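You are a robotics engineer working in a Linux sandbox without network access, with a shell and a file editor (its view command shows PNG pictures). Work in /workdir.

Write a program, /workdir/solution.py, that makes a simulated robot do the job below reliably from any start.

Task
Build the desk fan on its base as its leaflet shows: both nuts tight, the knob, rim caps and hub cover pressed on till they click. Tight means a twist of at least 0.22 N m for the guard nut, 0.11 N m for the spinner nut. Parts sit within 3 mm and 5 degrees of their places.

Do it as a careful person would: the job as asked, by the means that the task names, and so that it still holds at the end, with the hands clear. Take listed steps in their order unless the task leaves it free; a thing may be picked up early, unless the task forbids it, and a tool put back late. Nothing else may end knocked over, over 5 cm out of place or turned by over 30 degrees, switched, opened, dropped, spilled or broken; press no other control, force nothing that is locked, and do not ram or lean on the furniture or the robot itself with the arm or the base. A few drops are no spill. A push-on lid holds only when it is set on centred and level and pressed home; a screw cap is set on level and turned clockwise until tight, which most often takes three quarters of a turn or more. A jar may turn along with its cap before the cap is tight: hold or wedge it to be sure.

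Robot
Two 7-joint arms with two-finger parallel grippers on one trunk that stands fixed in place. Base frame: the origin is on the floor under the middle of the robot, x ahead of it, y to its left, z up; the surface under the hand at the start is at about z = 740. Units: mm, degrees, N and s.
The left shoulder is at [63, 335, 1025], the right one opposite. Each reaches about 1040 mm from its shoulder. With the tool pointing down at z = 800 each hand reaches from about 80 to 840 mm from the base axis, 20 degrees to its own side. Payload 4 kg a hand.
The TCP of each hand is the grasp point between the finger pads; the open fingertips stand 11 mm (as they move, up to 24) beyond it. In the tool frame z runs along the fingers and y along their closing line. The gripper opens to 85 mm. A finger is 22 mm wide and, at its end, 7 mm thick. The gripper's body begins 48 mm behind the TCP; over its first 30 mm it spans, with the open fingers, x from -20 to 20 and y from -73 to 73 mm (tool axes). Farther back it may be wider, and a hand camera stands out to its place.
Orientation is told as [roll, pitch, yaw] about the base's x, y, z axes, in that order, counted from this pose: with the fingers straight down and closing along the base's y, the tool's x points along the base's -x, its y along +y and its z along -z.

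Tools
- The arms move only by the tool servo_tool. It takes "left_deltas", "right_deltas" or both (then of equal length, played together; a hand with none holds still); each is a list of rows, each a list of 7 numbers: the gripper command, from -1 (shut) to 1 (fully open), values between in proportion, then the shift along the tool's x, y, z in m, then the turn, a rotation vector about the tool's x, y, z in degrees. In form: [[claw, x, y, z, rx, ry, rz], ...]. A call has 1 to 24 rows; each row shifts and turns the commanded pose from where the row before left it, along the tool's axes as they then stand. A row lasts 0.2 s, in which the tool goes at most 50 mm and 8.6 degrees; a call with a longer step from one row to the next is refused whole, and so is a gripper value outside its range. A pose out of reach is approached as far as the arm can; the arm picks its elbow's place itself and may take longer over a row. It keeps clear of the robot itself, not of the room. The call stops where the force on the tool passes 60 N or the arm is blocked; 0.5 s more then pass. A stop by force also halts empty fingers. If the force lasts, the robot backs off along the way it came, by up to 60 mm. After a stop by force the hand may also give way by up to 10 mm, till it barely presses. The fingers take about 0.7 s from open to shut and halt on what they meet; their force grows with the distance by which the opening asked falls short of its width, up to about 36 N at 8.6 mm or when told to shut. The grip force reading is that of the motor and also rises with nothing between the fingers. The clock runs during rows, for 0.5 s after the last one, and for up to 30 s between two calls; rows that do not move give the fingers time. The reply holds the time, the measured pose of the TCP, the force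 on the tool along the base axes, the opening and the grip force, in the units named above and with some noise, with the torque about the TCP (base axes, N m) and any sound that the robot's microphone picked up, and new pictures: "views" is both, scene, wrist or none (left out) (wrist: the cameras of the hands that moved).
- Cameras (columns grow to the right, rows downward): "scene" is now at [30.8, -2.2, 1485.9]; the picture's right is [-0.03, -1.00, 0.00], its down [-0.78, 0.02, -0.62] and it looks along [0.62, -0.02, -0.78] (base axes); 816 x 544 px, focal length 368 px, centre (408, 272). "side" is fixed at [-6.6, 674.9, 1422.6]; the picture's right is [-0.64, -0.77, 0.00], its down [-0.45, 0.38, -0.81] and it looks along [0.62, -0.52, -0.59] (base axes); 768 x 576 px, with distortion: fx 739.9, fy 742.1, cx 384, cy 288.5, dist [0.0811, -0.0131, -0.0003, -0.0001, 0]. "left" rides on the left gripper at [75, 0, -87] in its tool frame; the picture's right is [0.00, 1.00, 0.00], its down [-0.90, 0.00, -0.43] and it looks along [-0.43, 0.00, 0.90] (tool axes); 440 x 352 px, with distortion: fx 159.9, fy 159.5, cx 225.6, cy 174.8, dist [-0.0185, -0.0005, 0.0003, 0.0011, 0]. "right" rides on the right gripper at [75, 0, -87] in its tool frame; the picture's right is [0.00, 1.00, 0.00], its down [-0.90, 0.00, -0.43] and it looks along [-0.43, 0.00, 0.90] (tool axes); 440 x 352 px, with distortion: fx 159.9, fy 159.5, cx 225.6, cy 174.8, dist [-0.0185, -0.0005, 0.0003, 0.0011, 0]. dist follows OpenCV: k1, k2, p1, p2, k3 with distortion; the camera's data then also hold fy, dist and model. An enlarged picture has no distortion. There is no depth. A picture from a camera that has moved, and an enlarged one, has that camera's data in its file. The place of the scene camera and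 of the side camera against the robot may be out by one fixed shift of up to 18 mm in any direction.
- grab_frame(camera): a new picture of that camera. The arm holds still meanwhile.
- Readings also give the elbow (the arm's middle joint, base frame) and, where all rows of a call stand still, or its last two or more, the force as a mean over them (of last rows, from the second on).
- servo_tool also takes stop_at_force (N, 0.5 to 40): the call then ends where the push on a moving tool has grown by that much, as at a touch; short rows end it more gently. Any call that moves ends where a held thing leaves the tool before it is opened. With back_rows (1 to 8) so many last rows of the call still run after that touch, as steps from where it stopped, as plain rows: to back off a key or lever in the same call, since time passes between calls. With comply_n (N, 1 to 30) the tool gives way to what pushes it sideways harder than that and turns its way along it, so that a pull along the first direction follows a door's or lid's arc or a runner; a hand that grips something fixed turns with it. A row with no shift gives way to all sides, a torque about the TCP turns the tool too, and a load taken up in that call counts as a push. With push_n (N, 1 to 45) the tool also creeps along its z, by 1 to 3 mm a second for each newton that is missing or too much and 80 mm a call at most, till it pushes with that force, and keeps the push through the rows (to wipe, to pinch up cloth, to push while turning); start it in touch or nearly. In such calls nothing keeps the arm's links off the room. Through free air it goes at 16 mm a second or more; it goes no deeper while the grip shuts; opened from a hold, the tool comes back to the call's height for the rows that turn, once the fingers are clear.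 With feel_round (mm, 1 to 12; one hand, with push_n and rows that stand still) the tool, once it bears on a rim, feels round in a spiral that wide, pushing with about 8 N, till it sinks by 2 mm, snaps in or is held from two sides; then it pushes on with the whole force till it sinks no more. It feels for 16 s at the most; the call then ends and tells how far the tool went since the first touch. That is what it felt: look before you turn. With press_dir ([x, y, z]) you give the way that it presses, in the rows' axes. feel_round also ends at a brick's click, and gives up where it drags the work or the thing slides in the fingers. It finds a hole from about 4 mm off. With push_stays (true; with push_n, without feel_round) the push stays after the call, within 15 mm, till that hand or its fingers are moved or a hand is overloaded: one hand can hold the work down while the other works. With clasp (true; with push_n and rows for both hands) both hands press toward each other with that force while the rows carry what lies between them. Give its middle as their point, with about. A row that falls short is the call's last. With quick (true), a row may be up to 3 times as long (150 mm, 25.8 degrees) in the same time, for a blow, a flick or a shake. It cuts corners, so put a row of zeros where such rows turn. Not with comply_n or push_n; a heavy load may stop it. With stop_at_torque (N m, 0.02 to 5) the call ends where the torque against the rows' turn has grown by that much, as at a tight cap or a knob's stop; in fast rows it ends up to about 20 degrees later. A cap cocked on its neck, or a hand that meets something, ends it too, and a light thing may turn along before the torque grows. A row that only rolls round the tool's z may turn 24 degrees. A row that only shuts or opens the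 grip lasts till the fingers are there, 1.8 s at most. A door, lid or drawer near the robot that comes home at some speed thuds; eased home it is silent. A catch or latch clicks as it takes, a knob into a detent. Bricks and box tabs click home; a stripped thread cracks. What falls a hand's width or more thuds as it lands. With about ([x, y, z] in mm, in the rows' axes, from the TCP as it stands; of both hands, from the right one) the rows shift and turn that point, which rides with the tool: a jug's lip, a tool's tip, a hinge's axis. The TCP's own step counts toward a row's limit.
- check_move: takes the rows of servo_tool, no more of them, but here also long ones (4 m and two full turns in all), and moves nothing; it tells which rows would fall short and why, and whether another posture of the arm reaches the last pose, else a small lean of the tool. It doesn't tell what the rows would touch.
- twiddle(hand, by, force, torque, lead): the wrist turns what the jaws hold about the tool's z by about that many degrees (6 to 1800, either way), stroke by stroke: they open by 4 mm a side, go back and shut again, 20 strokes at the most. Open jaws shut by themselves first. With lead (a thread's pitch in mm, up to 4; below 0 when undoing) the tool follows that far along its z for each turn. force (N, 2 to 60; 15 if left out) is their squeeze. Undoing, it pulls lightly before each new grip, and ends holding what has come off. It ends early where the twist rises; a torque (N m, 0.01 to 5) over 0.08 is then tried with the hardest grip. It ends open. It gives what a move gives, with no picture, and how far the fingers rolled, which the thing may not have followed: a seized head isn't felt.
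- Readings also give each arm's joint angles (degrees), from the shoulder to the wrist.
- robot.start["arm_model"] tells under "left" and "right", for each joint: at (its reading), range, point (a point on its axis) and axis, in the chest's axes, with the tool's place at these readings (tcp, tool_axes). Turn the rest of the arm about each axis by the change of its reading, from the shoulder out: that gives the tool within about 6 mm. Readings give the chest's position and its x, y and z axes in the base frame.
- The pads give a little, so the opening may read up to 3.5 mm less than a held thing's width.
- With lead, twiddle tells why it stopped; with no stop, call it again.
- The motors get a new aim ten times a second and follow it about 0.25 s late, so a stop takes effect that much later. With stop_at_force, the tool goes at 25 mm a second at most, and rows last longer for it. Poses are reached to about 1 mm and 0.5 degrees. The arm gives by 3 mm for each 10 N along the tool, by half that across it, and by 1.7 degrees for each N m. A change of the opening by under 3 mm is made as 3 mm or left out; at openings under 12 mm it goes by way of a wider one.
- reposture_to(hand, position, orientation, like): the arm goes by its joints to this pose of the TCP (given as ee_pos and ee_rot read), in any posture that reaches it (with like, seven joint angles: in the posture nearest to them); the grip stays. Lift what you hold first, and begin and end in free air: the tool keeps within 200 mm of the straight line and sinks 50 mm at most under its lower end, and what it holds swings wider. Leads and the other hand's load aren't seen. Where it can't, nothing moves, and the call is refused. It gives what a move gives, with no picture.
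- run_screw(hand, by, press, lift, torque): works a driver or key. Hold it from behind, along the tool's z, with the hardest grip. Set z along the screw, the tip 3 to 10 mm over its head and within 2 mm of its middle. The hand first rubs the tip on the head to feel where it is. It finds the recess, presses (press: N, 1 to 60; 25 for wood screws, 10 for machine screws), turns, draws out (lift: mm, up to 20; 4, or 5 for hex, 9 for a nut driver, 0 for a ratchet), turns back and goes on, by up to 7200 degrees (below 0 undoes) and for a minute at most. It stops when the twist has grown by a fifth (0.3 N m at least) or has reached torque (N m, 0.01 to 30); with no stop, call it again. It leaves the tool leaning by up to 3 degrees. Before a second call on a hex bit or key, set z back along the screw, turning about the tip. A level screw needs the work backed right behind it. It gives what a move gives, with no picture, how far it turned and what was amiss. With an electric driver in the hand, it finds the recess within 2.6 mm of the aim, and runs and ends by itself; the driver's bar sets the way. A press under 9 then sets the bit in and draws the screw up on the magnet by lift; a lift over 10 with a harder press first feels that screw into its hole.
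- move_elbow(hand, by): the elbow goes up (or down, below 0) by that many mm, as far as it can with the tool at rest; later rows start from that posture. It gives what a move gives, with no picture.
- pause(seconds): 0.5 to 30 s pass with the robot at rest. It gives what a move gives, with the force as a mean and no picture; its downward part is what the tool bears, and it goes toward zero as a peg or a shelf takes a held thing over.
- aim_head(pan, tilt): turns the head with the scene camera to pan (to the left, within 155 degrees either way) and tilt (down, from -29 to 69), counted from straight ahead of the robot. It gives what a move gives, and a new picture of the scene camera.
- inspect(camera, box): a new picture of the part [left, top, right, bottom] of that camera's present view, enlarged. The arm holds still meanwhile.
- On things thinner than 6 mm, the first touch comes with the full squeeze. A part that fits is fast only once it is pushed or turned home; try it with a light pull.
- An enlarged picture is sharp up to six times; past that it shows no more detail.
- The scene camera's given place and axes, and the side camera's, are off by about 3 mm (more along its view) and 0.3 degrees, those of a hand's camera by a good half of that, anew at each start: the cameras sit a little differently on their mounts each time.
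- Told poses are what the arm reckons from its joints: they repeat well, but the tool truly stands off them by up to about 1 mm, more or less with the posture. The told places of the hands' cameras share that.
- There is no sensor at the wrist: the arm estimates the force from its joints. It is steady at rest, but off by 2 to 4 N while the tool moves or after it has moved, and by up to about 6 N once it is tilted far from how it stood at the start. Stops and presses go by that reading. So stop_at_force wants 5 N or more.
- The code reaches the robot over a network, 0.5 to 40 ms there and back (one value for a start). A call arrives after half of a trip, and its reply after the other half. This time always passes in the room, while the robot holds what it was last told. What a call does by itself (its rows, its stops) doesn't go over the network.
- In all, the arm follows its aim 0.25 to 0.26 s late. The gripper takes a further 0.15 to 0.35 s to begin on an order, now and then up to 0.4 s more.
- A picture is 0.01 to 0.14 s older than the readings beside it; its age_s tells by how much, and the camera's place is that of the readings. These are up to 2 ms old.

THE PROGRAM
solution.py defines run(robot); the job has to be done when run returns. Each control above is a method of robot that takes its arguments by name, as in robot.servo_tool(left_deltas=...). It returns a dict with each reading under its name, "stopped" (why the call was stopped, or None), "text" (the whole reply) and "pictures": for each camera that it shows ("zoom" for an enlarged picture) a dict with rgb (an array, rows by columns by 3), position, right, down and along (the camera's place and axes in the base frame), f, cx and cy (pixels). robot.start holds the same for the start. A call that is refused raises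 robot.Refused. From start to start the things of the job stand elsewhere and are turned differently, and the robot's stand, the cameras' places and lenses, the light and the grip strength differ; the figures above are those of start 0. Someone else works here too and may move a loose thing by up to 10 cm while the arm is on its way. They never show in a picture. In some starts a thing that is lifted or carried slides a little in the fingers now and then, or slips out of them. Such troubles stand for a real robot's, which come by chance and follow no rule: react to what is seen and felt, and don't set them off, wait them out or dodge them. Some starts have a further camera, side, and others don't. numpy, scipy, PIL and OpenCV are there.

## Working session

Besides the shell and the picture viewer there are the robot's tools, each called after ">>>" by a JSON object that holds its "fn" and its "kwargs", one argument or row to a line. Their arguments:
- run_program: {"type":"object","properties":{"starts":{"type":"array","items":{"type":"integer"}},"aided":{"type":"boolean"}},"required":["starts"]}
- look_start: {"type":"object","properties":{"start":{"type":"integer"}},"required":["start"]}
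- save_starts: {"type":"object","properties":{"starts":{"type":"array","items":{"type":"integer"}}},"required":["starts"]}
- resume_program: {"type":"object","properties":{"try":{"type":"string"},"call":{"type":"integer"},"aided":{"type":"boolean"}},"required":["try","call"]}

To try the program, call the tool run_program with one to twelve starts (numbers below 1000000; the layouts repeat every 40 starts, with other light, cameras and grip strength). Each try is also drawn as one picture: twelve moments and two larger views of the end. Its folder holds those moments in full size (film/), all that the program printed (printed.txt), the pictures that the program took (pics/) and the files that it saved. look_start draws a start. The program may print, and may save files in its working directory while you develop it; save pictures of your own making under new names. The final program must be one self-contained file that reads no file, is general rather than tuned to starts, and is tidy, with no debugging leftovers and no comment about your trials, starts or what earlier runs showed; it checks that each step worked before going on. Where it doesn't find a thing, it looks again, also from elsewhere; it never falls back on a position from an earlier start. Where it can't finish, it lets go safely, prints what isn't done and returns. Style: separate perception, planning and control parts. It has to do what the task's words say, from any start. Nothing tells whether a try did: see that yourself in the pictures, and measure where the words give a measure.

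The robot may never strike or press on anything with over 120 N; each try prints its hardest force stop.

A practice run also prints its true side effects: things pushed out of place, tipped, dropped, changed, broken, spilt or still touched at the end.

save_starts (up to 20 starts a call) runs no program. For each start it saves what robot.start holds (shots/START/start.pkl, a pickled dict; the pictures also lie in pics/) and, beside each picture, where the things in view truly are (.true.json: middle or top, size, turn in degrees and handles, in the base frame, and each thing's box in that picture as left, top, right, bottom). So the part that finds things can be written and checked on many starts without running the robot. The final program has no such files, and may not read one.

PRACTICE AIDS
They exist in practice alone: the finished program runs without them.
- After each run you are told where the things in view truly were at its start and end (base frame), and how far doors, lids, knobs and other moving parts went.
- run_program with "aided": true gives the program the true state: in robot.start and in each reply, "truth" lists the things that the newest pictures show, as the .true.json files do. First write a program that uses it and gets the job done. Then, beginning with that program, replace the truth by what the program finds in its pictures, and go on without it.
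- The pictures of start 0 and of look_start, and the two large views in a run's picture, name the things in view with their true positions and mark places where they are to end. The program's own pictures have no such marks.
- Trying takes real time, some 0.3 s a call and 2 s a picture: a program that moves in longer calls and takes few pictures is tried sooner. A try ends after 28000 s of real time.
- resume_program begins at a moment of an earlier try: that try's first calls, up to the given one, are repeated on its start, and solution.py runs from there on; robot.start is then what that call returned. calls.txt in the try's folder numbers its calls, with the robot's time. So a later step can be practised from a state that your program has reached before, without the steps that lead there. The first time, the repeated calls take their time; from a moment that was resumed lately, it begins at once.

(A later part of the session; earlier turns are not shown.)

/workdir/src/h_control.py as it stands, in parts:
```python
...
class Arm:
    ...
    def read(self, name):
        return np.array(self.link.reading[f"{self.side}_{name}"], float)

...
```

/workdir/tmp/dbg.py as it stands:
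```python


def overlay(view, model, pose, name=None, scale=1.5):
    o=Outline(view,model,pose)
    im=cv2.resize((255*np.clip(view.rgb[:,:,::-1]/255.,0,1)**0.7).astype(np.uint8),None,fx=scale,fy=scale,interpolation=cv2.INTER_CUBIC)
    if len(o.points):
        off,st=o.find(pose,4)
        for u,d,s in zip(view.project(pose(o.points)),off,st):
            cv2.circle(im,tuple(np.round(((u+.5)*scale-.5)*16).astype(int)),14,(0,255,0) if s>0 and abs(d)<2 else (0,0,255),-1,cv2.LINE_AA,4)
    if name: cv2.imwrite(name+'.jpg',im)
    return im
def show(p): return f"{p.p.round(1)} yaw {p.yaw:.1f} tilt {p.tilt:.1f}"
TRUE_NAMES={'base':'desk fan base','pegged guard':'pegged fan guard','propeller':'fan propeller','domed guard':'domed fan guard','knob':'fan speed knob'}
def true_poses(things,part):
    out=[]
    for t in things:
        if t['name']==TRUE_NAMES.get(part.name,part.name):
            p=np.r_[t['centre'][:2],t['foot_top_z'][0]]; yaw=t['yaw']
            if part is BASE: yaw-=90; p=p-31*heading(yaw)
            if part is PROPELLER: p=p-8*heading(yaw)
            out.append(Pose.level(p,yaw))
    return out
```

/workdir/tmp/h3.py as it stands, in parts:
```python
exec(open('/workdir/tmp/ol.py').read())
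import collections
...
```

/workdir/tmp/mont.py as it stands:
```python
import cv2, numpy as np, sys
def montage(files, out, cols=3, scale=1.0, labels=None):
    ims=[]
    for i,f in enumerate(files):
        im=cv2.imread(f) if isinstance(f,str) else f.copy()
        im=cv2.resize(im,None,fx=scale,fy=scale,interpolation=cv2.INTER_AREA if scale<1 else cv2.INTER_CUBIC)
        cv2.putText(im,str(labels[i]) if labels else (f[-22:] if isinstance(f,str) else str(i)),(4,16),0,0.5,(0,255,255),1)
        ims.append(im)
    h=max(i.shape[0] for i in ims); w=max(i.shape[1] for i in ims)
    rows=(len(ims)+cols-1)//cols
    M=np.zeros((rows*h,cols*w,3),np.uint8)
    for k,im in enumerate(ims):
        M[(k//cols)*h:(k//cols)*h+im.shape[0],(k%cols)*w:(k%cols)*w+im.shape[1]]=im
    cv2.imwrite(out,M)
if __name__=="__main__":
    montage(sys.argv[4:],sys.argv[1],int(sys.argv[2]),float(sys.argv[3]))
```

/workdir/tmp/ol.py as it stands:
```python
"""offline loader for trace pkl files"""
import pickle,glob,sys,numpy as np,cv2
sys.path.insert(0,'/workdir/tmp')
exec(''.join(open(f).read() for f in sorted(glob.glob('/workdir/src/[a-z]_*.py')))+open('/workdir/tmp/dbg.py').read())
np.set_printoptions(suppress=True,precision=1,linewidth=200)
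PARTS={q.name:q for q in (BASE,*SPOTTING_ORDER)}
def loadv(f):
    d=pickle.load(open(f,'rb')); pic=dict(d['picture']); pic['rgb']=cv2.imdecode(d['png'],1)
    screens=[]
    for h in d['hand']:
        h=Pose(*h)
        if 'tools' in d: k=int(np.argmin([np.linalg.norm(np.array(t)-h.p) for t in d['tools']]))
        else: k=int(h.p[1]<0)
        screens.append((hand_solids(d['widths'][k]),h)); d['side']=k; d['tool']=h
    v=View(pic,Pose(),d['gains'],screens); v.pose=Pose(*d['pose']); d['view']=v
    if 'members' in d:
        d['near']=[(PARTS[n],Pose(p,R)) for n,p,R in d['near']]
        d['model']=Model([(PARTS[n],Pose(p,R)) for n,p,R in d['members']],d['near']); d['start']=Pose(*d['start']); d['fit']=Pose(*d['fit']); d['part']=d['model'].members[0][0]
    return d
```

```bash
cd /workdir; sed -n '/#77\]/,/#88\]/p' runs/031_start13/trace.txt | sed 's/  */ /g' | cut -c1-150; sed -n '/press right knob/,/Fitted/p' runs/031_start13/trace.txt | sed 's/  */ /g' | cut -c1-150;  python3 tmp/mont.py tmp/m.png 3 1.0 runs/031_start13/o015*.jpg runs/031_start29/o021*.jpg runs/031_start29/o024*.jpg
```

```text
[ 134.1 #77] lowered left touch False at [ 0.4 -0.6 5.3] F [1.3 1.4 5.8] foot 
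[ 136.8 #79] push left [-1. 2.2 13.4] p [629.2 -26.3 808.6]
[ 138.1 #80] push left [-2.6 3.2 17.5] p [629.3 -26.3 808.6]
[ 139.4 #81] push left [-2.4 4.1 21. ] p [629.2 -26.3 808.5]
[ 140.7 #82] push left [-3.7 5. 25.1] p [629.2 -26.3 808.5]
[ 142.1 #83] push left [-5.4 5.9 29. ] p [629.2 -26.3 808.4]
[ 143.4 #84] push left [-6.9 7.1 33.1] p [629.2 -26.3 808.4]
[ 144.7 #85] push left [-7. 8.1 36.5] p [629.1 -26.2 808.3]
[ 148.2 #87] >>> Trouble: the knob does not click.
[ 148.2 #87] STATE 87
[ 148.2 #87] free_hands
[ 155.0 #89] survey
[ 156.1 #92] o016_locate_base [522.3 -10.2 739.9] yaw -9.6 tilt 0.1 s 0.74 moved [-2.3 -1.9 0. ] err [-3.1 -0.1 -0.1] yaw -0.6 cpu 0.1
[ 156.1 #92] loose [('pegged guard', [718.0, 240.0]), ('domed guard', [736.0, -352.0]), ('propeller', [640.0, -190.0]), ('hub cover', [784.0, -210.0])
[ 156.1 #92] true [('fan speed', [629.0, -27.0, 777.0], 0)]
[ 160.5 #94] o017_locate_base [524.1 -10.2 739.9] yaw -9.3 tilt 0.1 s 0.93 moved [ 1.8 -0. 0. ] err [-1.3 -0.1 -0.1] yaw -0.3 cpu 0.1
[ 160.5 #94] o018_locate_turned_base [524.1 -10.2 739.9] yaw -9.3 tilt 0.1 s 1.01 moved [0. 0. 0.] err [-1.3 -0.1 -0.1] yaw -0.3 cpu 1.1
[ 166.1 #97] o019_locate_base [524.2 -10.1 739.9] yaw -9.3 tilt 0.1 s 1.00 moved [ 0.1 0.1 -0. ] err [-1.2 0.1 -0.1] yaw -0.3 cpu 0.0
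[ 166.1 #97] o020_locate_seated_knob [628.2 -27. 769.7] yaw -9.3 tilt 0.0 s 0.86 moved [0. 0. 1.4] err [-0.8 -0. 0.7] cpu 0.0
[ 166.1 #97] press right knob
[ 170.4 #99] servo_tool right touch | p [628.6 -26.6 809.4] F [0. 0.5 2.7] w 0.0
[ 170.4 #99] lowered right touch True at [0.5 0.4 6. ] F [0. 0.5 2.7] foot 
[ 172.1 #100] push right [-0.8 -0.3 12.3] p [628.6 -26.4 809.3]
[ 173.4 #101] push right [-1.2 -0.9 16. ] p [628.5 -26.4 809.2]
[ 174.8 #102] push right [-2.7 -1.8 20.2] p [628.5 -26.4 809.2]
[ 176.1 #103] push right [-4.2 -2.8 24.5] p [628.5 -26.4 809.1]
[ 177.4 #104] push right [-5.8 -3.8 28.7] p [628.5 -26.4 809.1]
[ 178.7 #105] push right [-5.4 -4.2 32.1] p [628.4 -26.4 809. ]
[ 180.1 #106] push right [-6.7 -4.1 36.2] p [628.4 -26.5 809. ]
[ 181.4 #107] servo_tool right None snap | p [628.3 -26.7 808.1] F [-8. -4.5 38.7] w 0.0
[ 181.4 #107] push right [-8. -4.5 38.7] p [628.3 -26.7 808.1]
[ 184.9 #109] >>> Fitted the knob.
[ 184.9 #109] STATE 109
[ 189.9 #111] take left pegged guard 
[ 193.3 #113] o021_locate_pegged_guard [717.3 237.5 744. ] yaw -2.6 tilt 0.0 s 0.98 moved [-0.7 -2.5 0. ] err [-0.7 -1.5 0. ] yaw 0.4 cpu 0.6
[ 197.1 #115] o022_locate_pegged_guard [717.8 237.7 744. ] yaw -2.5 tilt 0.0 s 0.96 moved [0.6 0.2 0. ] err [-0.2 -1.3 0. ] yaw 0.5 cpu 0.5
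[ 202.0 #117] lowered left touch False at [ 0.2 -0.1 -0. ] F [1.2 0.2 1.2] foot 
[ 203.3 #118] gripped [721.4 317. 789.7] [ -0.2 0. 177.5] w 4.8 wrist -2 grasp [-0.1 79.6 45.4]
[ 205.1 #119] put_on left pegged guard
[ 209.7 #122] o023_locate_base [524.1 -9.6 739.9] yaw -9.4 tilt 0.1 s 0.97 moved [-0.1 0.4 -0. ] err [-1.3 0.5 -0.1] yaw -0.4 cpu 0.1
[ 209.7 #123] o024_locate_held_pegged_guard [ 473.2 -130.5 940.6] yaw -9.4 tilt 0.2 s 0.99 moved [0.4 0.8 0. ] err [-0.8 -0.5 0.6] yaw -0.4 cpu 0.1
[ 209.7 #123] free [-0.1 0.4 0.8] tilt 0.6 s 0.99
[ 219.4 #127] lowered left touch False at [ 0.8 -0.2 2.8] F [0.7 0.8 3.9] foot [524.9 -9.9 100.1]
[ 224.4 #131] o025_locate_base [524.5 -9.9 739.9] yaw -9.4 tilt 0.1 s 0.97 moved [ 0.4 -0.2 0. ] err [-0.9 0.3 -0.1] yaw -0.4 cpu 0.1
[ 224.4 #131] o026_locate_seated_pegged_guard [524.7 -9.9 840.4] yaw -9.3 tilt 0.1 s 0.97 moved [ 0.2 -0. 0.2] err [-0.3 0.1 0.4] yaw -0.3 cpu 0.2
[ 224.4 #131] >>> Fitted the pegged guard.
[ 224.4 #131] STATE 131
[ 224.4 #131] steady right
[ 229.6 #133] (move repeated) left [ 400. 480. 1090.] [ 0.2 0.1 -0.1] [-8. 8. 19. 90. -3. 83. 4.]
[ 232.9 #135] o027_locate_base [524. -10. 739.9] yaw -9.5 tilt 0.1 s 0.98 moved [-0.5 -0.2 0. ] err [-1.4 0.1 -0.1] yaw -0.5 cpu 0.2
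[ 245.6 #138] servo_tool right touch | p [622.2 -81.9 792.6] F [ 1.8 -4. 1.8] w 0.0
[ 245.6 #138] lowered right touch True at [ 0.8 -0.3 9.9] F [ 1.8 -4. 1.8] foot 
[ 247.7 #139] take left guard nut 
[ 250.5 #141] o028_locate_guard_nut [778.8 375.2 744. ] yaw -0.0 tilt 0.0 s 0.86 moved [ 0.8 -0.8 -0. ] err [-1.2 -0.8 -0. ] cpu 0.0
[ 254.9 #144] o029_locate_guard_nut [779.6 375.4 744. ] yaw -2.7 tilt 0.0 s 0.90 moved [0.8 0.2 0. ] err [-0.4 -0.6 0. ] cpu 0.0
[ 260.1 #146] lowered left touch False at [ 0.1 -0. -0.4] F [ 1. -0.3 1.9] foot 
[ 261.9 #147] gripped [779.6 375.3 768.9] [ -0.4 1. 180. ] w 46.0 wrist -6 grasp [-0.4 0. 24.9]
[ 263.9 #148] put_on left guard nut
[ 269.0 #151] o030_locate_base [524.1 -9.7 739.9] yaw -9.4 tilt 0.1 s 0.98 moved [0.1 0.3 0. ] err [-1.3 0.5 -0.1] yaw -0.4 cpu 0.2
[ 271.7 #153] (move repeated) left [524.1 -9.7 943.9] [ 0.6 -0.1 0.4] [36. 40. 1. 67. -0. 72. 4.]
[ 271.7 #154] o031_locate_held_guard_nut [525.3 -10.3 919.4] yaw 143.2 tilt 0.1 s 0.85 moved [ 0.6 -0.6 0. ] err [-0.7 -0.3 0.4] cpu 0.0
[ 271.7 #154] free [ 0.4 -0.4 0.8] tilt 0.5 s 0.81
[ 271.7 #154] o032_locate_base [524.5 -9.8 739.9] yaw -9.4 tilt 0.1 s 0.94 moved [ 0.4 -0.1 -0. ] err [-0.9 0.4 -0.1] yaw -0.4 cpu 0.1
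[ 278.5 #156] servo_tool left touch | p [524.5 -9. 875.3] F [1.1 0.9 1.7] w 46.0
[ 278.5 #156] lowered left touch True at [0.6 0.1 3.4] F [1.1 0.9 1.7] foot [525.1 -9.7 110.4]
[ 283.4 #160] o033_locate_base [524.6 -10. 739.9] yaw -9.4 tilt 0.1 s 0.85 moved [ 0.1 -0.3 -0. ] err [-0.8 0.1 -0.1] yaw -0.4 cpu 0.1
[ 283.4 #160] o034_locate_seated_guard_nut [524.9 -10. 850.2] yaw -9.4 tilt 0.0 s 0.90 moved [0.3 0. 6. ] err [-1.1 -0. 0.2] cpu 0.1
[ 283.4 #160] screw left guard nut 
[ 292.8 #163] lowered left touch False at [-0.3 -0.5 -0.5] F [-0.1 0.4 0.2] foot 
[ 301.6 #164] stroke [524.7 -10.5 873.5] wrist 90 F [ 1.8 -0.3 0.3] helperF [-0.5 -5.2 15.4]
[ 310.4 #165] stroke [525.3 -10.7 872.7] wrist 90 F [1.1 0.6 0.4] helperF [-0.4 -5.1 15.2]
[ 319.0 #166] stroke [524.3 -10.5 872.2] wrist 90 F [-0.1 1.6 0.7] helperF [-0.8 -5.4 15.6]
[ 327.9 #167] stroke [524.3 -10.1 870.9] wrist 90 F [ 0.7 -0.9 0.8] helperF [-0.7 -5.2 15.4]
[ 336.5 #168] stroke [524.5 -9.8 870.4] wrist 89 F [ 0.7 -0.9 0.7] helperF [-0.6 -5.1 15.4]
[ 345.4 #169] stroke [524.6 -10.4 869.8] wrist 89 F [-0.4 0.8 0.3] helperF [-0.7 -5.4 15.6]
[ 354.0 #170] stroke [524.3 -10.3 868.4] wrist 90 F [0.9 0.9 1.1] helperF [-0.7 -5.4 15.6]
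[ 362.4 #171] stroke [524.4 -10.8 868. ] wrist 90 F [1.6 0.5 0.4] helperF [-0.7 -5.4 15.8]
[ 381.9 #172] twiddle left the twist at the wrist rose to the torque asked for | p [524.9 -9.4 868.1] F [0.4 0.9 0.7] w 66.4 222.0 3
[ 394.3 #173] twiddle left the twist at the wrist rose to the torque asked for | p [524.5 -8.5 868.1] F [1.3 0.8 1.2] w 66.4 1.0 2
[ 397.9 #177] o035_locate_base [523. -12.4 739.8] yaw -9.4 tilt 0.1 s 0.77 moved [-1.6 -2.3 -0. ] err [-1.3 -0.7 -0.2] yaw -1.4 cpu 0.1
[ 397.9 #177] o036_locate_seated_guard_nut [523.4 -12.6 845.3] yaw -9.4 tilt 0.0 s 0.88 moved [ 0.4 -0.3 1.1] err [-0.6 -0.6 1.3] cpu 0.1
[ 405.5 #180] right_elbow left [ 399.1 480.3 1089.3] [-17. 8. 9. 90. -2. 82. 3.]
[ 405.5 #180] >>> Fitted the guard nut.
[ 405.5 #180] STATE 180
[ 405.5 #180] take right propeller 
[ 408.3 #182] (move repeated) right [622. -81.8 985. ] [ 0.6 0.3 -1.4] [-13. 62. -62. 50. 11. 83. 145.]
[ 414.7 #185] o037_locate_propeller [ 643.2 -188.2 744. ] yaw -1.9 tilt 0.0 s 1.00 moved [ 3.2 1.8 -0. ] err [-1.1 -0.2 -0. ] cpu 0.0
[ 418.2 #187] o038_locate_propeller [ 643.4 -188.2 744. ] yaw -1.9 tilt 0.0 s 1.00 moved [ 0.2 -0. -0. ] err [-0.9 -0.2 -0. ] cpu 0.0
[ 422.7 #189] lowered right touch False at [-0. -0.5 -0.8] F [0.9 0.3 2. ] foot 
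[ 424.5 #190] gripped [ 643.2 -187.7 782.5] [ 0.1 -0.1 -161.8] w 37.2 wrist -3 grasp [ 0.1 0. 38.5]
[ 426.3 #191] put_on right propeller
[ 430.0 #194] o039_locate_base [523.1 -12.5 739.8] yaw -8.2 tilt 0.1 s 0.97 moved [ 0.1 -0.1 0. ] err [-1.2 -0.8 -0.2] yaw -0.2 cpu 0.2
[ 430.0 #195] o040_locate_held_propeller [440.1 51.2 946. ] yaw -143.8 tilt 0.2 s 0.96 moved [ 0.2 -0.1 0. ] err [-1.3 -1.3 0. ] cpu 0.0
[ 430.0 #195] free [0.7 0.3 0.9] tilt 0.3 s 0.94
[ 437.4 #198] lowered right touch False at [0.1 0.2 3. ] F [ 0. -1.3 5.8] foot [523.4 -12.2 121. ]
[ 442.0 #202] o041_locate_base [522.7 -12.3 739.8] yaw -8.1 tilt 0.1 s 0.96 moved [-0.4 0.2 0. ] err [-1.6 -0.6 -0.2] yaw -0.1 cpu 0.2
[ 442.0 #202] o042_locate_seated_propeller [522.7 -12.5 860.2] yaw -8.1 tilt 0.0 s 0.92 moved [ 0. -0.1 -0.8] err [-1.5 -1. -0.8] cpu 0.0
[ 442.0 #202] >>> Fitted the propeller.
[ 442.0 #202] STATE 202
[ 442.0 #202] steady right
[ 443.3 #204] o043_locate_base [522.7 -12.3 739.8] yaw -8.1 tilt 0.1 s 0.95 moved [-0. 0.1 0. ] err [-1.6 -0.6 -0.2] yaw -0.1 cpu 0.2
[ 456.5 #207] servo_tool right touch | p [621.4 -81.2 792.5] F [ 2.4 -2.1 0.7] w 0.0
[ 456.5 #207] lowered right touch True at [-0.4 0.3 9.9] F [ 2.4 -2.1 0.7] foot 
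[ 458.6 #208] take left spinner nut 
[ 461.8 #210] o044_locate_spinner_nut [709.3 378.5 744. ] yaw 4.7 tilt 0.0 s 0.82 moved [ 1.3 -1.5 0. ] err [-0.7 -0.5 0. ] cpu 0.0
[ 465.2 #212] o045_locate_spinner_nut [709.5 378.8 744. ] yaw 9.1 tilt 0.0 s 0.79 moved [0.3 0.3 0. ] err [-0.5 -0.2 0. ] cpu 0.0
[ 470.4 #214] lowered left touch False at [ 0.4 -0.6 -0. ] F [0.9 0. 1.2] foot 
[ 471.5 #215] gripped [709.7 378.2 771.1] [ -0.1 -0.1 -175.3] w 25.6 wrist -1 grasp [-0.1 -0. 27.1]
[ 473.4 #216] put_on left spinner nut
[ 478.7 #219] o046_locate_base [522.8 -12. 739.8] yaw -8.1 tilt 0.1 s 0.96 moved [ 0.1 0.2 -0. ] err [-1.5 -0.3 -0.2] yaw -0.1 cpu 0.2
[ 480.5 #221] o047_locate_held_spinner_nut [523.6 -12.4 919.2] yaw 136.0 tilt 0.3 s 0.73 moved [ 0.2 -0.4 0. ] err [-0.4 -0.4 0.2] cpu 0.0
[ 480.5 #221] free [ 0.6 -0.2 1.6] tilt 4.1 s 0.96
[ 480.5 #221] o048_locate_base [523.5 -11.7 739.9] yaw -8.1 tilt 0.1 s 0.74 moved [0.7 0.3 0. ] err [-0.8 -0. -0.1] yaw -0.1 cpu 0.2
[ 483.9 #223] lowered left touch False at [ 0.1 -0.2 3.3] F [0.7 0.4 5.8] foot [523.5 -11.9 153.3]
[ 488.1 #227] o049_locate_base [523.5 -11.6 739.9] yaw -8.1 tilt 0.1 s 0.75 moved [0. 0.1 0. ] err [-0.8 0.1 -0.1] yaw -0.1 cpu 0.2
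[ 488.1 #227] o050_locate_seated_spinner_nut [523.7 -11.9 892.6] yaw -8.1 tilt 0.0 s 0.69 moved [ 0.2 -0.3 5.6] err [-0.3 0.1 -0.4] cpu 0.1
[ 488.1 #227] screw left spinner nut 
[ 496.5 #230] lowered left touch False at [-0.3 0.1 -0.5] F [ 0.2 1.9 -0.5] foot 
[ 504.9 #231] stroke [523.9 -12.4 917.5] wrist 86 F [-0.9 -0.2 -0.5] helperF [-1.7 -4.3 15.1]
[ 513.6 #232] stroke [523.5 -12.4 917. ] wrist 88 F [0.5 1. 1.6] helperF [-1.9 -4.4 15.3]
[ 522.6 #233] stroke [523.4 -11.7 915.8] wrist 87 F [ 0.9 -0.1 0.9] helperF [-1.7 -4.4 14.9]
[ 531.3 #234] stroke [523.8 -12.4 915.4] wrist 88 F [ 0.5 1.3 -0.9] helperF [-2. -4.4 15.3]
[ 539.9 #235] stroke [523.8 -12.4 915.1] wrist 86 F [-0.6 -0.7 1.3] helperF [-2.1 -4.5 15.4]
[ 548.5 #236] stroke [523.9 -12.2 914.5] wrist 88 F [0.2 0.1 0.7] helperF [-2.1 -4.3 15.3]
[ 557.5 #237] stroke [524. -12.4 913.6] wrist 86 F [1.2 0.6 0.1] helperF [-2.1 -4.4 15.4]
[ 591.1 #238] twiddle left the twist at the wrist rose to the torque asked for | p [522.2 -12.7 913. ] F [ 0.1 -0.4 0.5] w 38.7 442.0 4
[ 603.4 #239] twiddle left the twist at the wrist rose to the torque asked for | p [523.2 -12.1 913.7] F [-0.5 -1.9 1.5] w 38.7 1.0 2
[ 607.5 #243] o051_locate_base [523.8 -10.9 739.9] yaw -8.1 tilt 0.1 s 0.83 moved [ 0.3 0.7 -0. ] err [-0.5 0.8 -0.1] yaw -0.1 cpu 0.1
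[ 607.5 #243] o052_locate_seated_spinner_nut [524.1 -11.5 885.3] yaw -8.1 tilt 0.0 s 0.49 moved [ 0.3 -0.6 -1.7] err [ 0.1 0.5 -1.7] cpu 0.1
[ 616.3 #246] right_elbow left [ 400.8 480.6 1089.2] [-20. 8. 5. 89. -0. 82. 2.]
[ 616.3 #246] >>> Fitted the spinner nut.
[ 616.3 #246] STATE 246
[ 616.3 #246] take right domed guard 
[ 619.0 #248] (move repeated) right [621.4 -81.4 985. ] [-0.5 -0.1 -1.3] [-13. 64. -64. 49. 14. 85. 145.]
[ 625.3 #250] (move repeated) right [ 727.7 -351.8 985. ] [-0.1 -0. 0.4] [ -6. 60. -21. 22. 18. 100. 28.]
[ 625.3 #251] o053_locate_domed_guard [ 736. -348.3 744. ] yaw -1.9 tilt 0.0 s 0.88 moved [-0. 3.7 0. ] err [-1. -0.3 0. ] yaw 0.1 cpu 0.6
[ 629.3 #253] o054_locate_domed_guard [ 736.3 -348.1 744. ] yaw -1.8 tilt 0.0 s 0.85 moved [0.4 0.2 0. ] err [-0.7 -0.1 0. ] yaw 0.2 cpu 0.5
[ 633.2 #255] lowered right touch False at [ 0.3 -0.1 -0.1] F [0.5 0.7 1.6] foot 
[ 634.4 #256] gripped [ 736.5 -348.3 804. ] [ -0.2 0.1 -151.8] w 29.6 wrist 22 grasp [-0.1 -0. 60. ]
[ 636.1 #257] put_on right domed guard
[ 641.2 #260] o055_locate_base [522.8 -12.2 739.9] yaw -8.2 tilt 0.1 s 0.96 moved [-1. -1.3 0. ] err [-1.5 -0.6 -0.1] yaw -0.2 cpu 0.2
[ 641.2 #261] o056_locate_held_domed_guard [ 545.6 -143. 924.1] yaw -7.9 tilt 0.2 s 0.78 moved [-0.3 -0.4 0. ] err [-0.4 -0. 0.1] yaw 0.1 cpu 0.1
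[ 641.2 #261] free [-0.1 -0.1 1.1] tilt 0.5 s 0.79
[ 647.7 #264] lowered right touch False at [0.8 0.1 2.8] F [0.5 0.3 5.9] foot [523.9 -12. 136. ]
[ 652.1 #268] o057_locate_base [523. -12.2 739.9] yaw -8.1 tilt 0.1 s 0.89 moved [ 0.2 0. -0. ] err [-1.3 -0.5 -0.1] yaw -0.1 cpu 0.2
[ 652.1 #268] o058_locate_seated_domed_guard [523.9 -11.8 876.8] yaw -7.9 tilt 0.1 s 0.76 moved [0.6 0.4 0.6] err [-1.1 0.2 0.8] yaw 0.1 cpu 0.2
[ 652.1 #268] >>> Fitted the domed guard.
[ 652.1 #268] STATE 268
[ 655.8 #269] take left rim cap 
[ 659.3 #271] o059_locate_rim_cap [582.2 179.8 744. ] yaw 3.7 tilt 0.0 s 0.90 moved [ 4.2 -0.2 -0. ] err [-0.8 -0.2 -0. ] cpu 0.0
[ 662.7 #273] o060_locate_rim_cap [582.8 179.4 744. ] yaw 3.3 tilt 0.0 s 0.98 moved [ 0.6 -0.4 -0. ] err [-0.2 -0.6 -0. ] cpu 0.0
[ 667.9 #275] lowered left touch False at [0.4 0.5 0. ] F [ 0.5 -0.6 2. ] foot 
[ 669.0 #276] gripped [587.1 177.7 771.4] [ -0.2 0.3 164. ] w 14.8 wrist 6 grasp [-4.8 -0. 27.4]
[ 670.9 #277] put_on left rim cap
[ 675.4 #280] o061_locate_base [523.1 -12.5 739.9] yaw -8.3 tilt 0.1 s 0.87 moved [ 0.1 -0.3 -0. ] err [-1.2 -0.8 -0.1] yaw -0.3 cpu 0.3
[ 677.3 #282] o062_locate_held_rim_cap [594.1 41. 913.8] yaw -134.9 tilt 0.2 s 1.00 moved [-1.2 -0.9 0. ] err [-1.9 -1. -1.2] cpu 0.0
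[ 677.3 #282] free [1.4 1.1 2.8] tilt 2.7 s 1.00
[ 677.3 #282] o063_locate_base [522.9 -12.7 739.8] yaw -8.2 tilt 0.1 s 0.82 moved [-0.2 -0.2 -0. ] err [-1.4 -1. -0.2] yaw -0.2 cpu 0.2
[ 680.9 #284] lowered left touch False at [-0.3 0. 2. ] F [0.2 0.9 3.9] foot [594.8 41.5 142. ]
[ 683.8 #286] press left rim cap
[ 687.2 #288] servo_tool left touch | p [594.7 41.6 921.9] F [ 0.4 -1. 1.4] w 0.0
[ 687.2 #288] lowered left touch True at [-0.4 0.2 5.3] F [ 0.4 -1. 1.4] foot 
[ 690.3 #290] push left [-2.6 1. 15.6] p [594.7 41.3 921.4]
[ 691.6 #291] servo_tool left None snap | p [594.6 41.2 920.3] F [-1.7 1.4 17.7] w 0.0
[ 691.6 #291] push left [-1.7 1.4 17.7] p [594.6 41.2 920.3]
[ 694.5 #293] >>> Fitted the rim cap.
[ 694.5 #293] STATE 293
[ 694.5 #293] take left rim cap 
[ 697.9 #296] o064_locate_rim_cap [584.6 229.7 744. ] yaw -4.8 tilt 0.0 s 0.87 moved [ 4.6 -0.3 -0. ] err [-1.4 -0.3 -0. ] cpu 0.0
[ 701.4 #298] o065_locate_rim_cap [585.3 229.7 744. ] yaw -4.6 tilt 0.0 s 0.99 moved [ 0.7 0. -0. ] err [-0.7 -0.3 -0. ] cpu 0.0
[ 706.5 #300] lowered left touch False at [-0.1 -0.1 -0.5] F [0.8 0.2 0.9] foot 
[ 707.8 #301] gripped [580.7 230.8 770.7] [ 0.1 -0.1 165.2] w 14.8 wrist 1 grasp [ 4.8 -0. 26.7]
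[ 709.7 #302] put_on left rim cap
[ 713.2 #305] o066_locate_base [523.1 -12.3 739.9] yaw -8.0 tilt 0.1 s 0.81 moved [0.2 0.4 0. ] err [-1.2 -0.6 -0.1] yaw 0.0 cpu 0.3
[ 715.1 #307] o067_locate_held_rim_cap [468.7 59.4 913.6] yaw 133.6 tilt 0.2 s 1.00 moved [-0.3 -0.3 -0. ] err [-0.3 -0.6 -0.4] cpu 0.0
[ 715.1 #307] free [-0.3 0.3 -0.5] tilt 0.9 s 1.00
[ 715.1 #307] o068_locate_base [523.2 -12.1 739.9] yaw -8.0 tilt 0.1 s 0.83 moved [0.1 0.2 0. ] err [-1.1 -0.5 -0.1] yaw 0.0 cpu 0.1
[ 718.9 #309] servo_tool left touch | p [467.1 63.8 910. ] F [ 0.3 -0.1 1.7] w 14.8
[ 718.9 #309] lowered left touch True at [ 0.1 -0.1 3.3] F [ 0.3 -0.1 1.7] foot [469. 59.5 143.3]
[ 721.5 #311] press left rim cap
[ 725.0 #313] servo_tool left touch | p [469.4 60. 922. ] F [0.7 0.5 2. ] w 0.0
[ 725.0 #313] lowered left touch True at [0.3 0.2 5.3] F [0.7 0.5 2. ] foot 
[ 726.7 #314] servo_tool left None snap | p [469.4 59.9 920.5] F [-0.9 2.7 13.6] w 0.0
[ 726.7 #314] push left [-0.9 2.7 13.6] p [469.4 59.9 920.5]
[ 729.2 #316] >>> Fitted the rim cap.
[ 729.2 #316] STATE 316
[ 729.2 #316] take left rim cap 
[ 733.6 #319] (move repeated) left [579.6 280.8 985. ] [-0.2 -0.2 0.3] [ 2. 32. -5. 75. 3. 73. 3.]
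[ 733.6 #320] o069_locate_rim_cap [587.1 279.2 744. ] yaw 4.2 tilt 0.0 s 0.87 moved [ 3.1 -0.8 -0. ] err [-0.9 -0.8 -0. ] cpu 0.0
[ 737.0 #322] o070_locate_rim_cap [587.9 279.5 744. ] yaw 5.5 tilt 0.0 s 0.98 moved [ 0.8 0.3 -0. ] err [-0.1 -0.5 -0. ] cpu 0.0
[ 742.1 #324] lowered left touch False at [ 0.2 -0.5 0.1] F [0.4 0.5 2.1] foot 
[ 743.5 #325] gripped [583.8 280. 771.3] [ 0.1 0.1 174.3] w 14.8 wrist 2 grasp [ 4.1 0. 27.3]
[ 745.4 #326] put_on left rim cap
[ 749.6 #329] o071_locate_base [522.7 -11.6 739.9] yaw -8.1 tilt 0.1 s 0.74 moved [-0.5 0.5 0. ] err [-1.6 0.1 -0.1] yaw -0.1 cpu 0.3
[ 751.5 #331] o072_locate_held_rim_cap [450.8 -65.3 914. ] yaw -142.8 tilt 0.1 s 1.00 moved [-0.1 -0.1 0. ] err [-0.2 -0.3 0. ] cpu 0.0
[ 751.5 #331] free [0.2 0.1 0.6] tilt 1.3 s 1.00
[ 751.5 #331] o073_locate_base [523.2 -11.8 739.9] yaw -8.1 tilt 0.2 s 0.84 moved [ 0.5 -0.2 0. ] err [-1.1 -0.1 -0.1] yaw -0.1 cpu 0.1
[ 755.0 #333] lowered left touch False at [-0.1 -0.4 3.1] F [-1. 0.2 6. ] foot [451.7 -66.4 143.1]
[ 758.1 #335] press left rim cap
[ 761.5 #337] servo_tool left touch | p [451.8 -66.1 921.7] F [-0.4 1. 2.7] w 0.0
[ 761.5 #337] lowered left touch True at [-0. -0.1 5.3] F [-0.4 1. 2.7] foot 
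[ 763.3 #338] push left [-2.4 2.3 13.6] p [452.1 -66. 921.2]
[ 764.6 #339] servo_tool left None snap | p [452. -66. 920.5] F [-2.8 2. 17.4] w 0.0
[ 764.6 #339] push left [-2.8 2. 17.4] p [452. -66. 920.5]
[ 767.3 #341] >>> Fitted the rim cap.
[ 767.3 #341] STATE 341
[ 767.3 #341] take left rim cap 
[ 771.3 #344] o074_locate_rim_cap [589.7 329.2 744. ] yaw 4.0 tilt 0.0 s 0.90 moved [ 3.7 -0.8 -0. ] err [-1.3 -0.8 -0. ] cpu 0.0
[ 774.8 #346] o075_locate_rim_cap [590. 329.6 744. ] yaw 4.2 tilt 0.0 s 0.98 moved [ 0.4 0.4 -0. ] err [-1. -0.4 -0. ] cpu 0.0
[ 779.9 #348] lowered left touch False at [0.6 0.1 0. ] F [-0.4 0.4 0.6] foot 
[ 781.2 #349] gripped [595.1 330.1 771.1] [ 0. -0.2 -176.1] w 14.8 wrist 4 grasp [-5. 0. 27.1]
[ 783.2 #350] put_on left rim cap
[ 787.7 #353] o076_locate_base [522.7 -12.6 739.9] yaw -8.0 tilt 0.2 s 0.92 moved [-0.5 -0.8 -0. ] err [-1.6 -0.9 -0.1] yaw 0.0 cpu 0.3
[ 789.6 #355] o077_locate_held_rim_cap [577.3 -84.3 913.1] yaw 129.3 tilt 0.3 s 1.00 moved [ 0. -0.8 0. ] err [-0.7 -0.3 0.1] cpu 0.0
[ 789.6 #355] free [ 0.4 -0.4 1.2] tilt 3.0 s 1.00
[ 789.6 #355] o078_locate_base [522.7 -12.5 739.9] yaw -8.0 tilt 0.2 s 0.87 moved [-0.1 0. -0. ] err [-1.6 -0.8 -0.1] yaw 0.0 cpu 0.2
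[ 793.2 #357] lowered left touch False at [ 0.2 -0.5 3. ] F [-0.6 1.7 4.9] foot [577.6 -84.7 143. ]
[ 796.1 #359] press left rim cap
[ 799.7 #361] servo_tool left touch | p [577.7 -84.3 921.8] F [ 0.5 -0.3 2.1] w 0.0
[ 799.7 #361] lowered left touch True at [0.2 0.1 5. ] F [ 0.5 -0.3 2.1] foot 
[ 802.8 #363] push left [ 0.9 -0.4 14.5] p [577.4 -84.2 921.4]
[ 804.1 #364] push left [ 1.2 -0.4 17.8] p [577.3 -84.1 921.2]
[ 805.4 #365] servo_tool left None snap | p [577. -84. 920.2] F [-0.1 0.7 20.9] w 0.0
[ 805.4 #365] push left [-0.1 0.7 20.9] p [577. -84. 920.2]
[ 808.3 #367] >>> Fitted the rim cap.
[ 808.3 #367] STATE 367
[ 813.8 #370] (move repeated) left [ 400. 480. 1090.] [ 0.1 -0.7 -0.8] [-12. 8. 14. 90. -2. 82. 3.]
[ 813.8 #370] take right hub cover 
[ 816.7 #372] o079_locate_hub_cover [ 784.7 -207.6 744. ] yaw -0.4 tilt 0.0 s 0.83 moved [0.7 2.4 0. ] err [-1.3 -0.6 0. ] cpu 0.0
[ 821.4 #375] o080_locate_hub_cover [ 785.1 -206.9 744. ] yaw 1.3 tilt 0.0 s 0.98 moved [0.5 0.6 0. ] err [-0.9 0.1 0. ] cpu 0.0
[ 826.5 #377] lowered right touch False at [ 0.2 -0.9 -0.5] F [0.2 0.5 1.7] foot 
[ 828.2 #378] gripped [ 783.7 -207.1 770.1] [ 2.1 3.7 -140.4] w 42.0 wrist 26 grasp [-0.5 -0. 26.1]
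[ 830.1 #379] put_on right hub cover
[ 835.4 #382] o081_locate_base [522.5 -12.1 739.9] yaw -8.1 tilt 0.2 s 0.79 moved [-0.2 0.4 0. ] err [-1.8 -0.4 -0.1] yaw -0.1 cpu 0.3
[ 837.0 #384] o082_locate_held_hub_cover [523.5 -11.6 944.8] yaw -138.0 tilt 0.2 s 0.86 moved [0.2 0.6 0. ] err [-0.5 -0.6 0.8] TRUETILT 2 cpu 0.0
[ 837.0 #384] free [0. 0.1 0.4] tilt 2.0 s 0.86
[ 837.0 #384] o083_locate_base [522.7 -12.2 740. ] yaw -8.1 tilt 0.2 s 0.80 moved [ 0.2 -0. 0. ] err [-1.6 -0.5 -0. ] yaw -0.1 cpu 0.2
[ 840.8 #386] lowered right touch False at [0.5 0.4 3.1] F [-0.5 -1.5 5.6] foot [524.3 -11.3 171.4]
[ 844.1 #388] press right hub cover
[ 848.1 #390] servo_tool right touch | p [523.2 -11.3 952.4] F [ 0.2 -0.5 2.2] w 0.0
[ 848.1 #390] lowered right touch True at [-0.5 0.4 5.4] F [ 0.2 -0.5 2.2] foot 
[ 849.8 #391] push right [-2.5 -1.4 13.5] p [523.3 -11.2 952.1]
[ 851.1 #392] push right [-1.5 -1.6 17.5] p [523.1 -11.2 952. ]
[ 852.5 #393] servo_tool right None snap | p [523.1 -11.5 951.1] F [-2.7 -2.9 20.8] w 0.0
[ 852.5 #393] push right [-2.7 -2.9 20.8] p [523.1 -11.5 951.1]
[ 855.3 #395] >>> Fitted the hub cover.
[ 855.3 #395] STATE 395
[ 855.3 #395] free_hands
[ 166.1 #97] press right knob
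[ 170.4 #99] servo_tool right touch | p [628.6 -26.6 809.4] F [0. 0.5 2.7] w 0.0
[ 170.4 #99] lowered right touch True at [0.5 0.4 6. ] F [0. 0.5 2.7] foot 
[ 172.1 #100] push right [-0.8 -0.3 12.3] p [628.6 -26.4 809.3]
[ 173.4 #101] push right [-1.2 -0.9 16. ] p [628.5 -26.4 809.2]
[ 174.8 #102] push right [-2.7 -1.8 20.2] p [628.5 -26.4 809.2]
[ 176.1 #103] push right [-4.2 -2.8 24.5] p [628.5 -26.4 809.1]
[ 177.4 #104] push right [-5.8 -3.8 28.7] p [628.5 -26.4 809.1]
[ 178.7 #105] push right [-5.4 -4.2 32.1] p [628.4 -26.4 809. ]
[ 180.1 #106] push right [-6.7 -4.1 36.2] p [628.4 -26.5 809. ]
[ 181.4 #107] servo_tool right None snap | p [628.3 -26.7 808.1] F [-8. -4.5 38.7] w 0.0
[ 181.4 #107] push right [-8. -4.5 38.7] p [628.3 -26.7 808.1]
[ 184.9 #109] >>> Fitted the knob.
```

View /workdir/tmp/m.png

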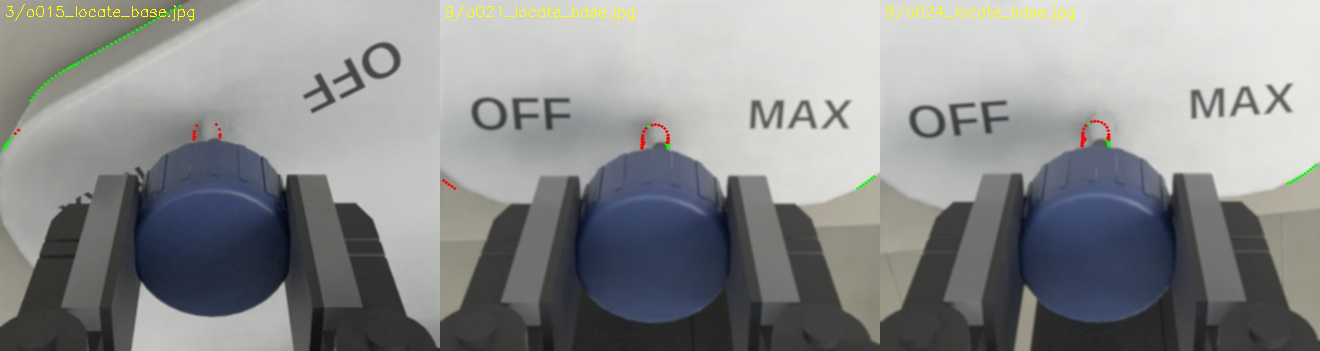

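```bash
cd /workdir
cat > tmp/h4.py <<'EOF'
exec(open('/workdir/tmp/ol.py').read())
ims=[]
for f in sorted(glob.glob('/workdir/runs/030_start*/drop*_840.pkl')):
    d=loadv(f); t=d['true']
    if t['tilt']<20 and len(ims)%3: continue
    im=cv2.resize(d['view'].picture['rgb'][:,:,::-1],(220,176),interpolation=cv2.INTER_AREA).copy()
    cv2.putText(im,f"{f[-18:-8]} {t['tilt']} z{t['centre'][2]:.0f}",(2,12),0,0.4,(0,255,255),1); ims.append(im)
while len(ims)%6: ims.append(0*ims[0])
cv2.imwrite('/workdir/tmp/m.png',np.vstack([np.hstack(ims[i:i+6]) for i in range(0,len(ims),6)]))
EOF
python3 tmp/h4.py
```

```text
(no output)
```

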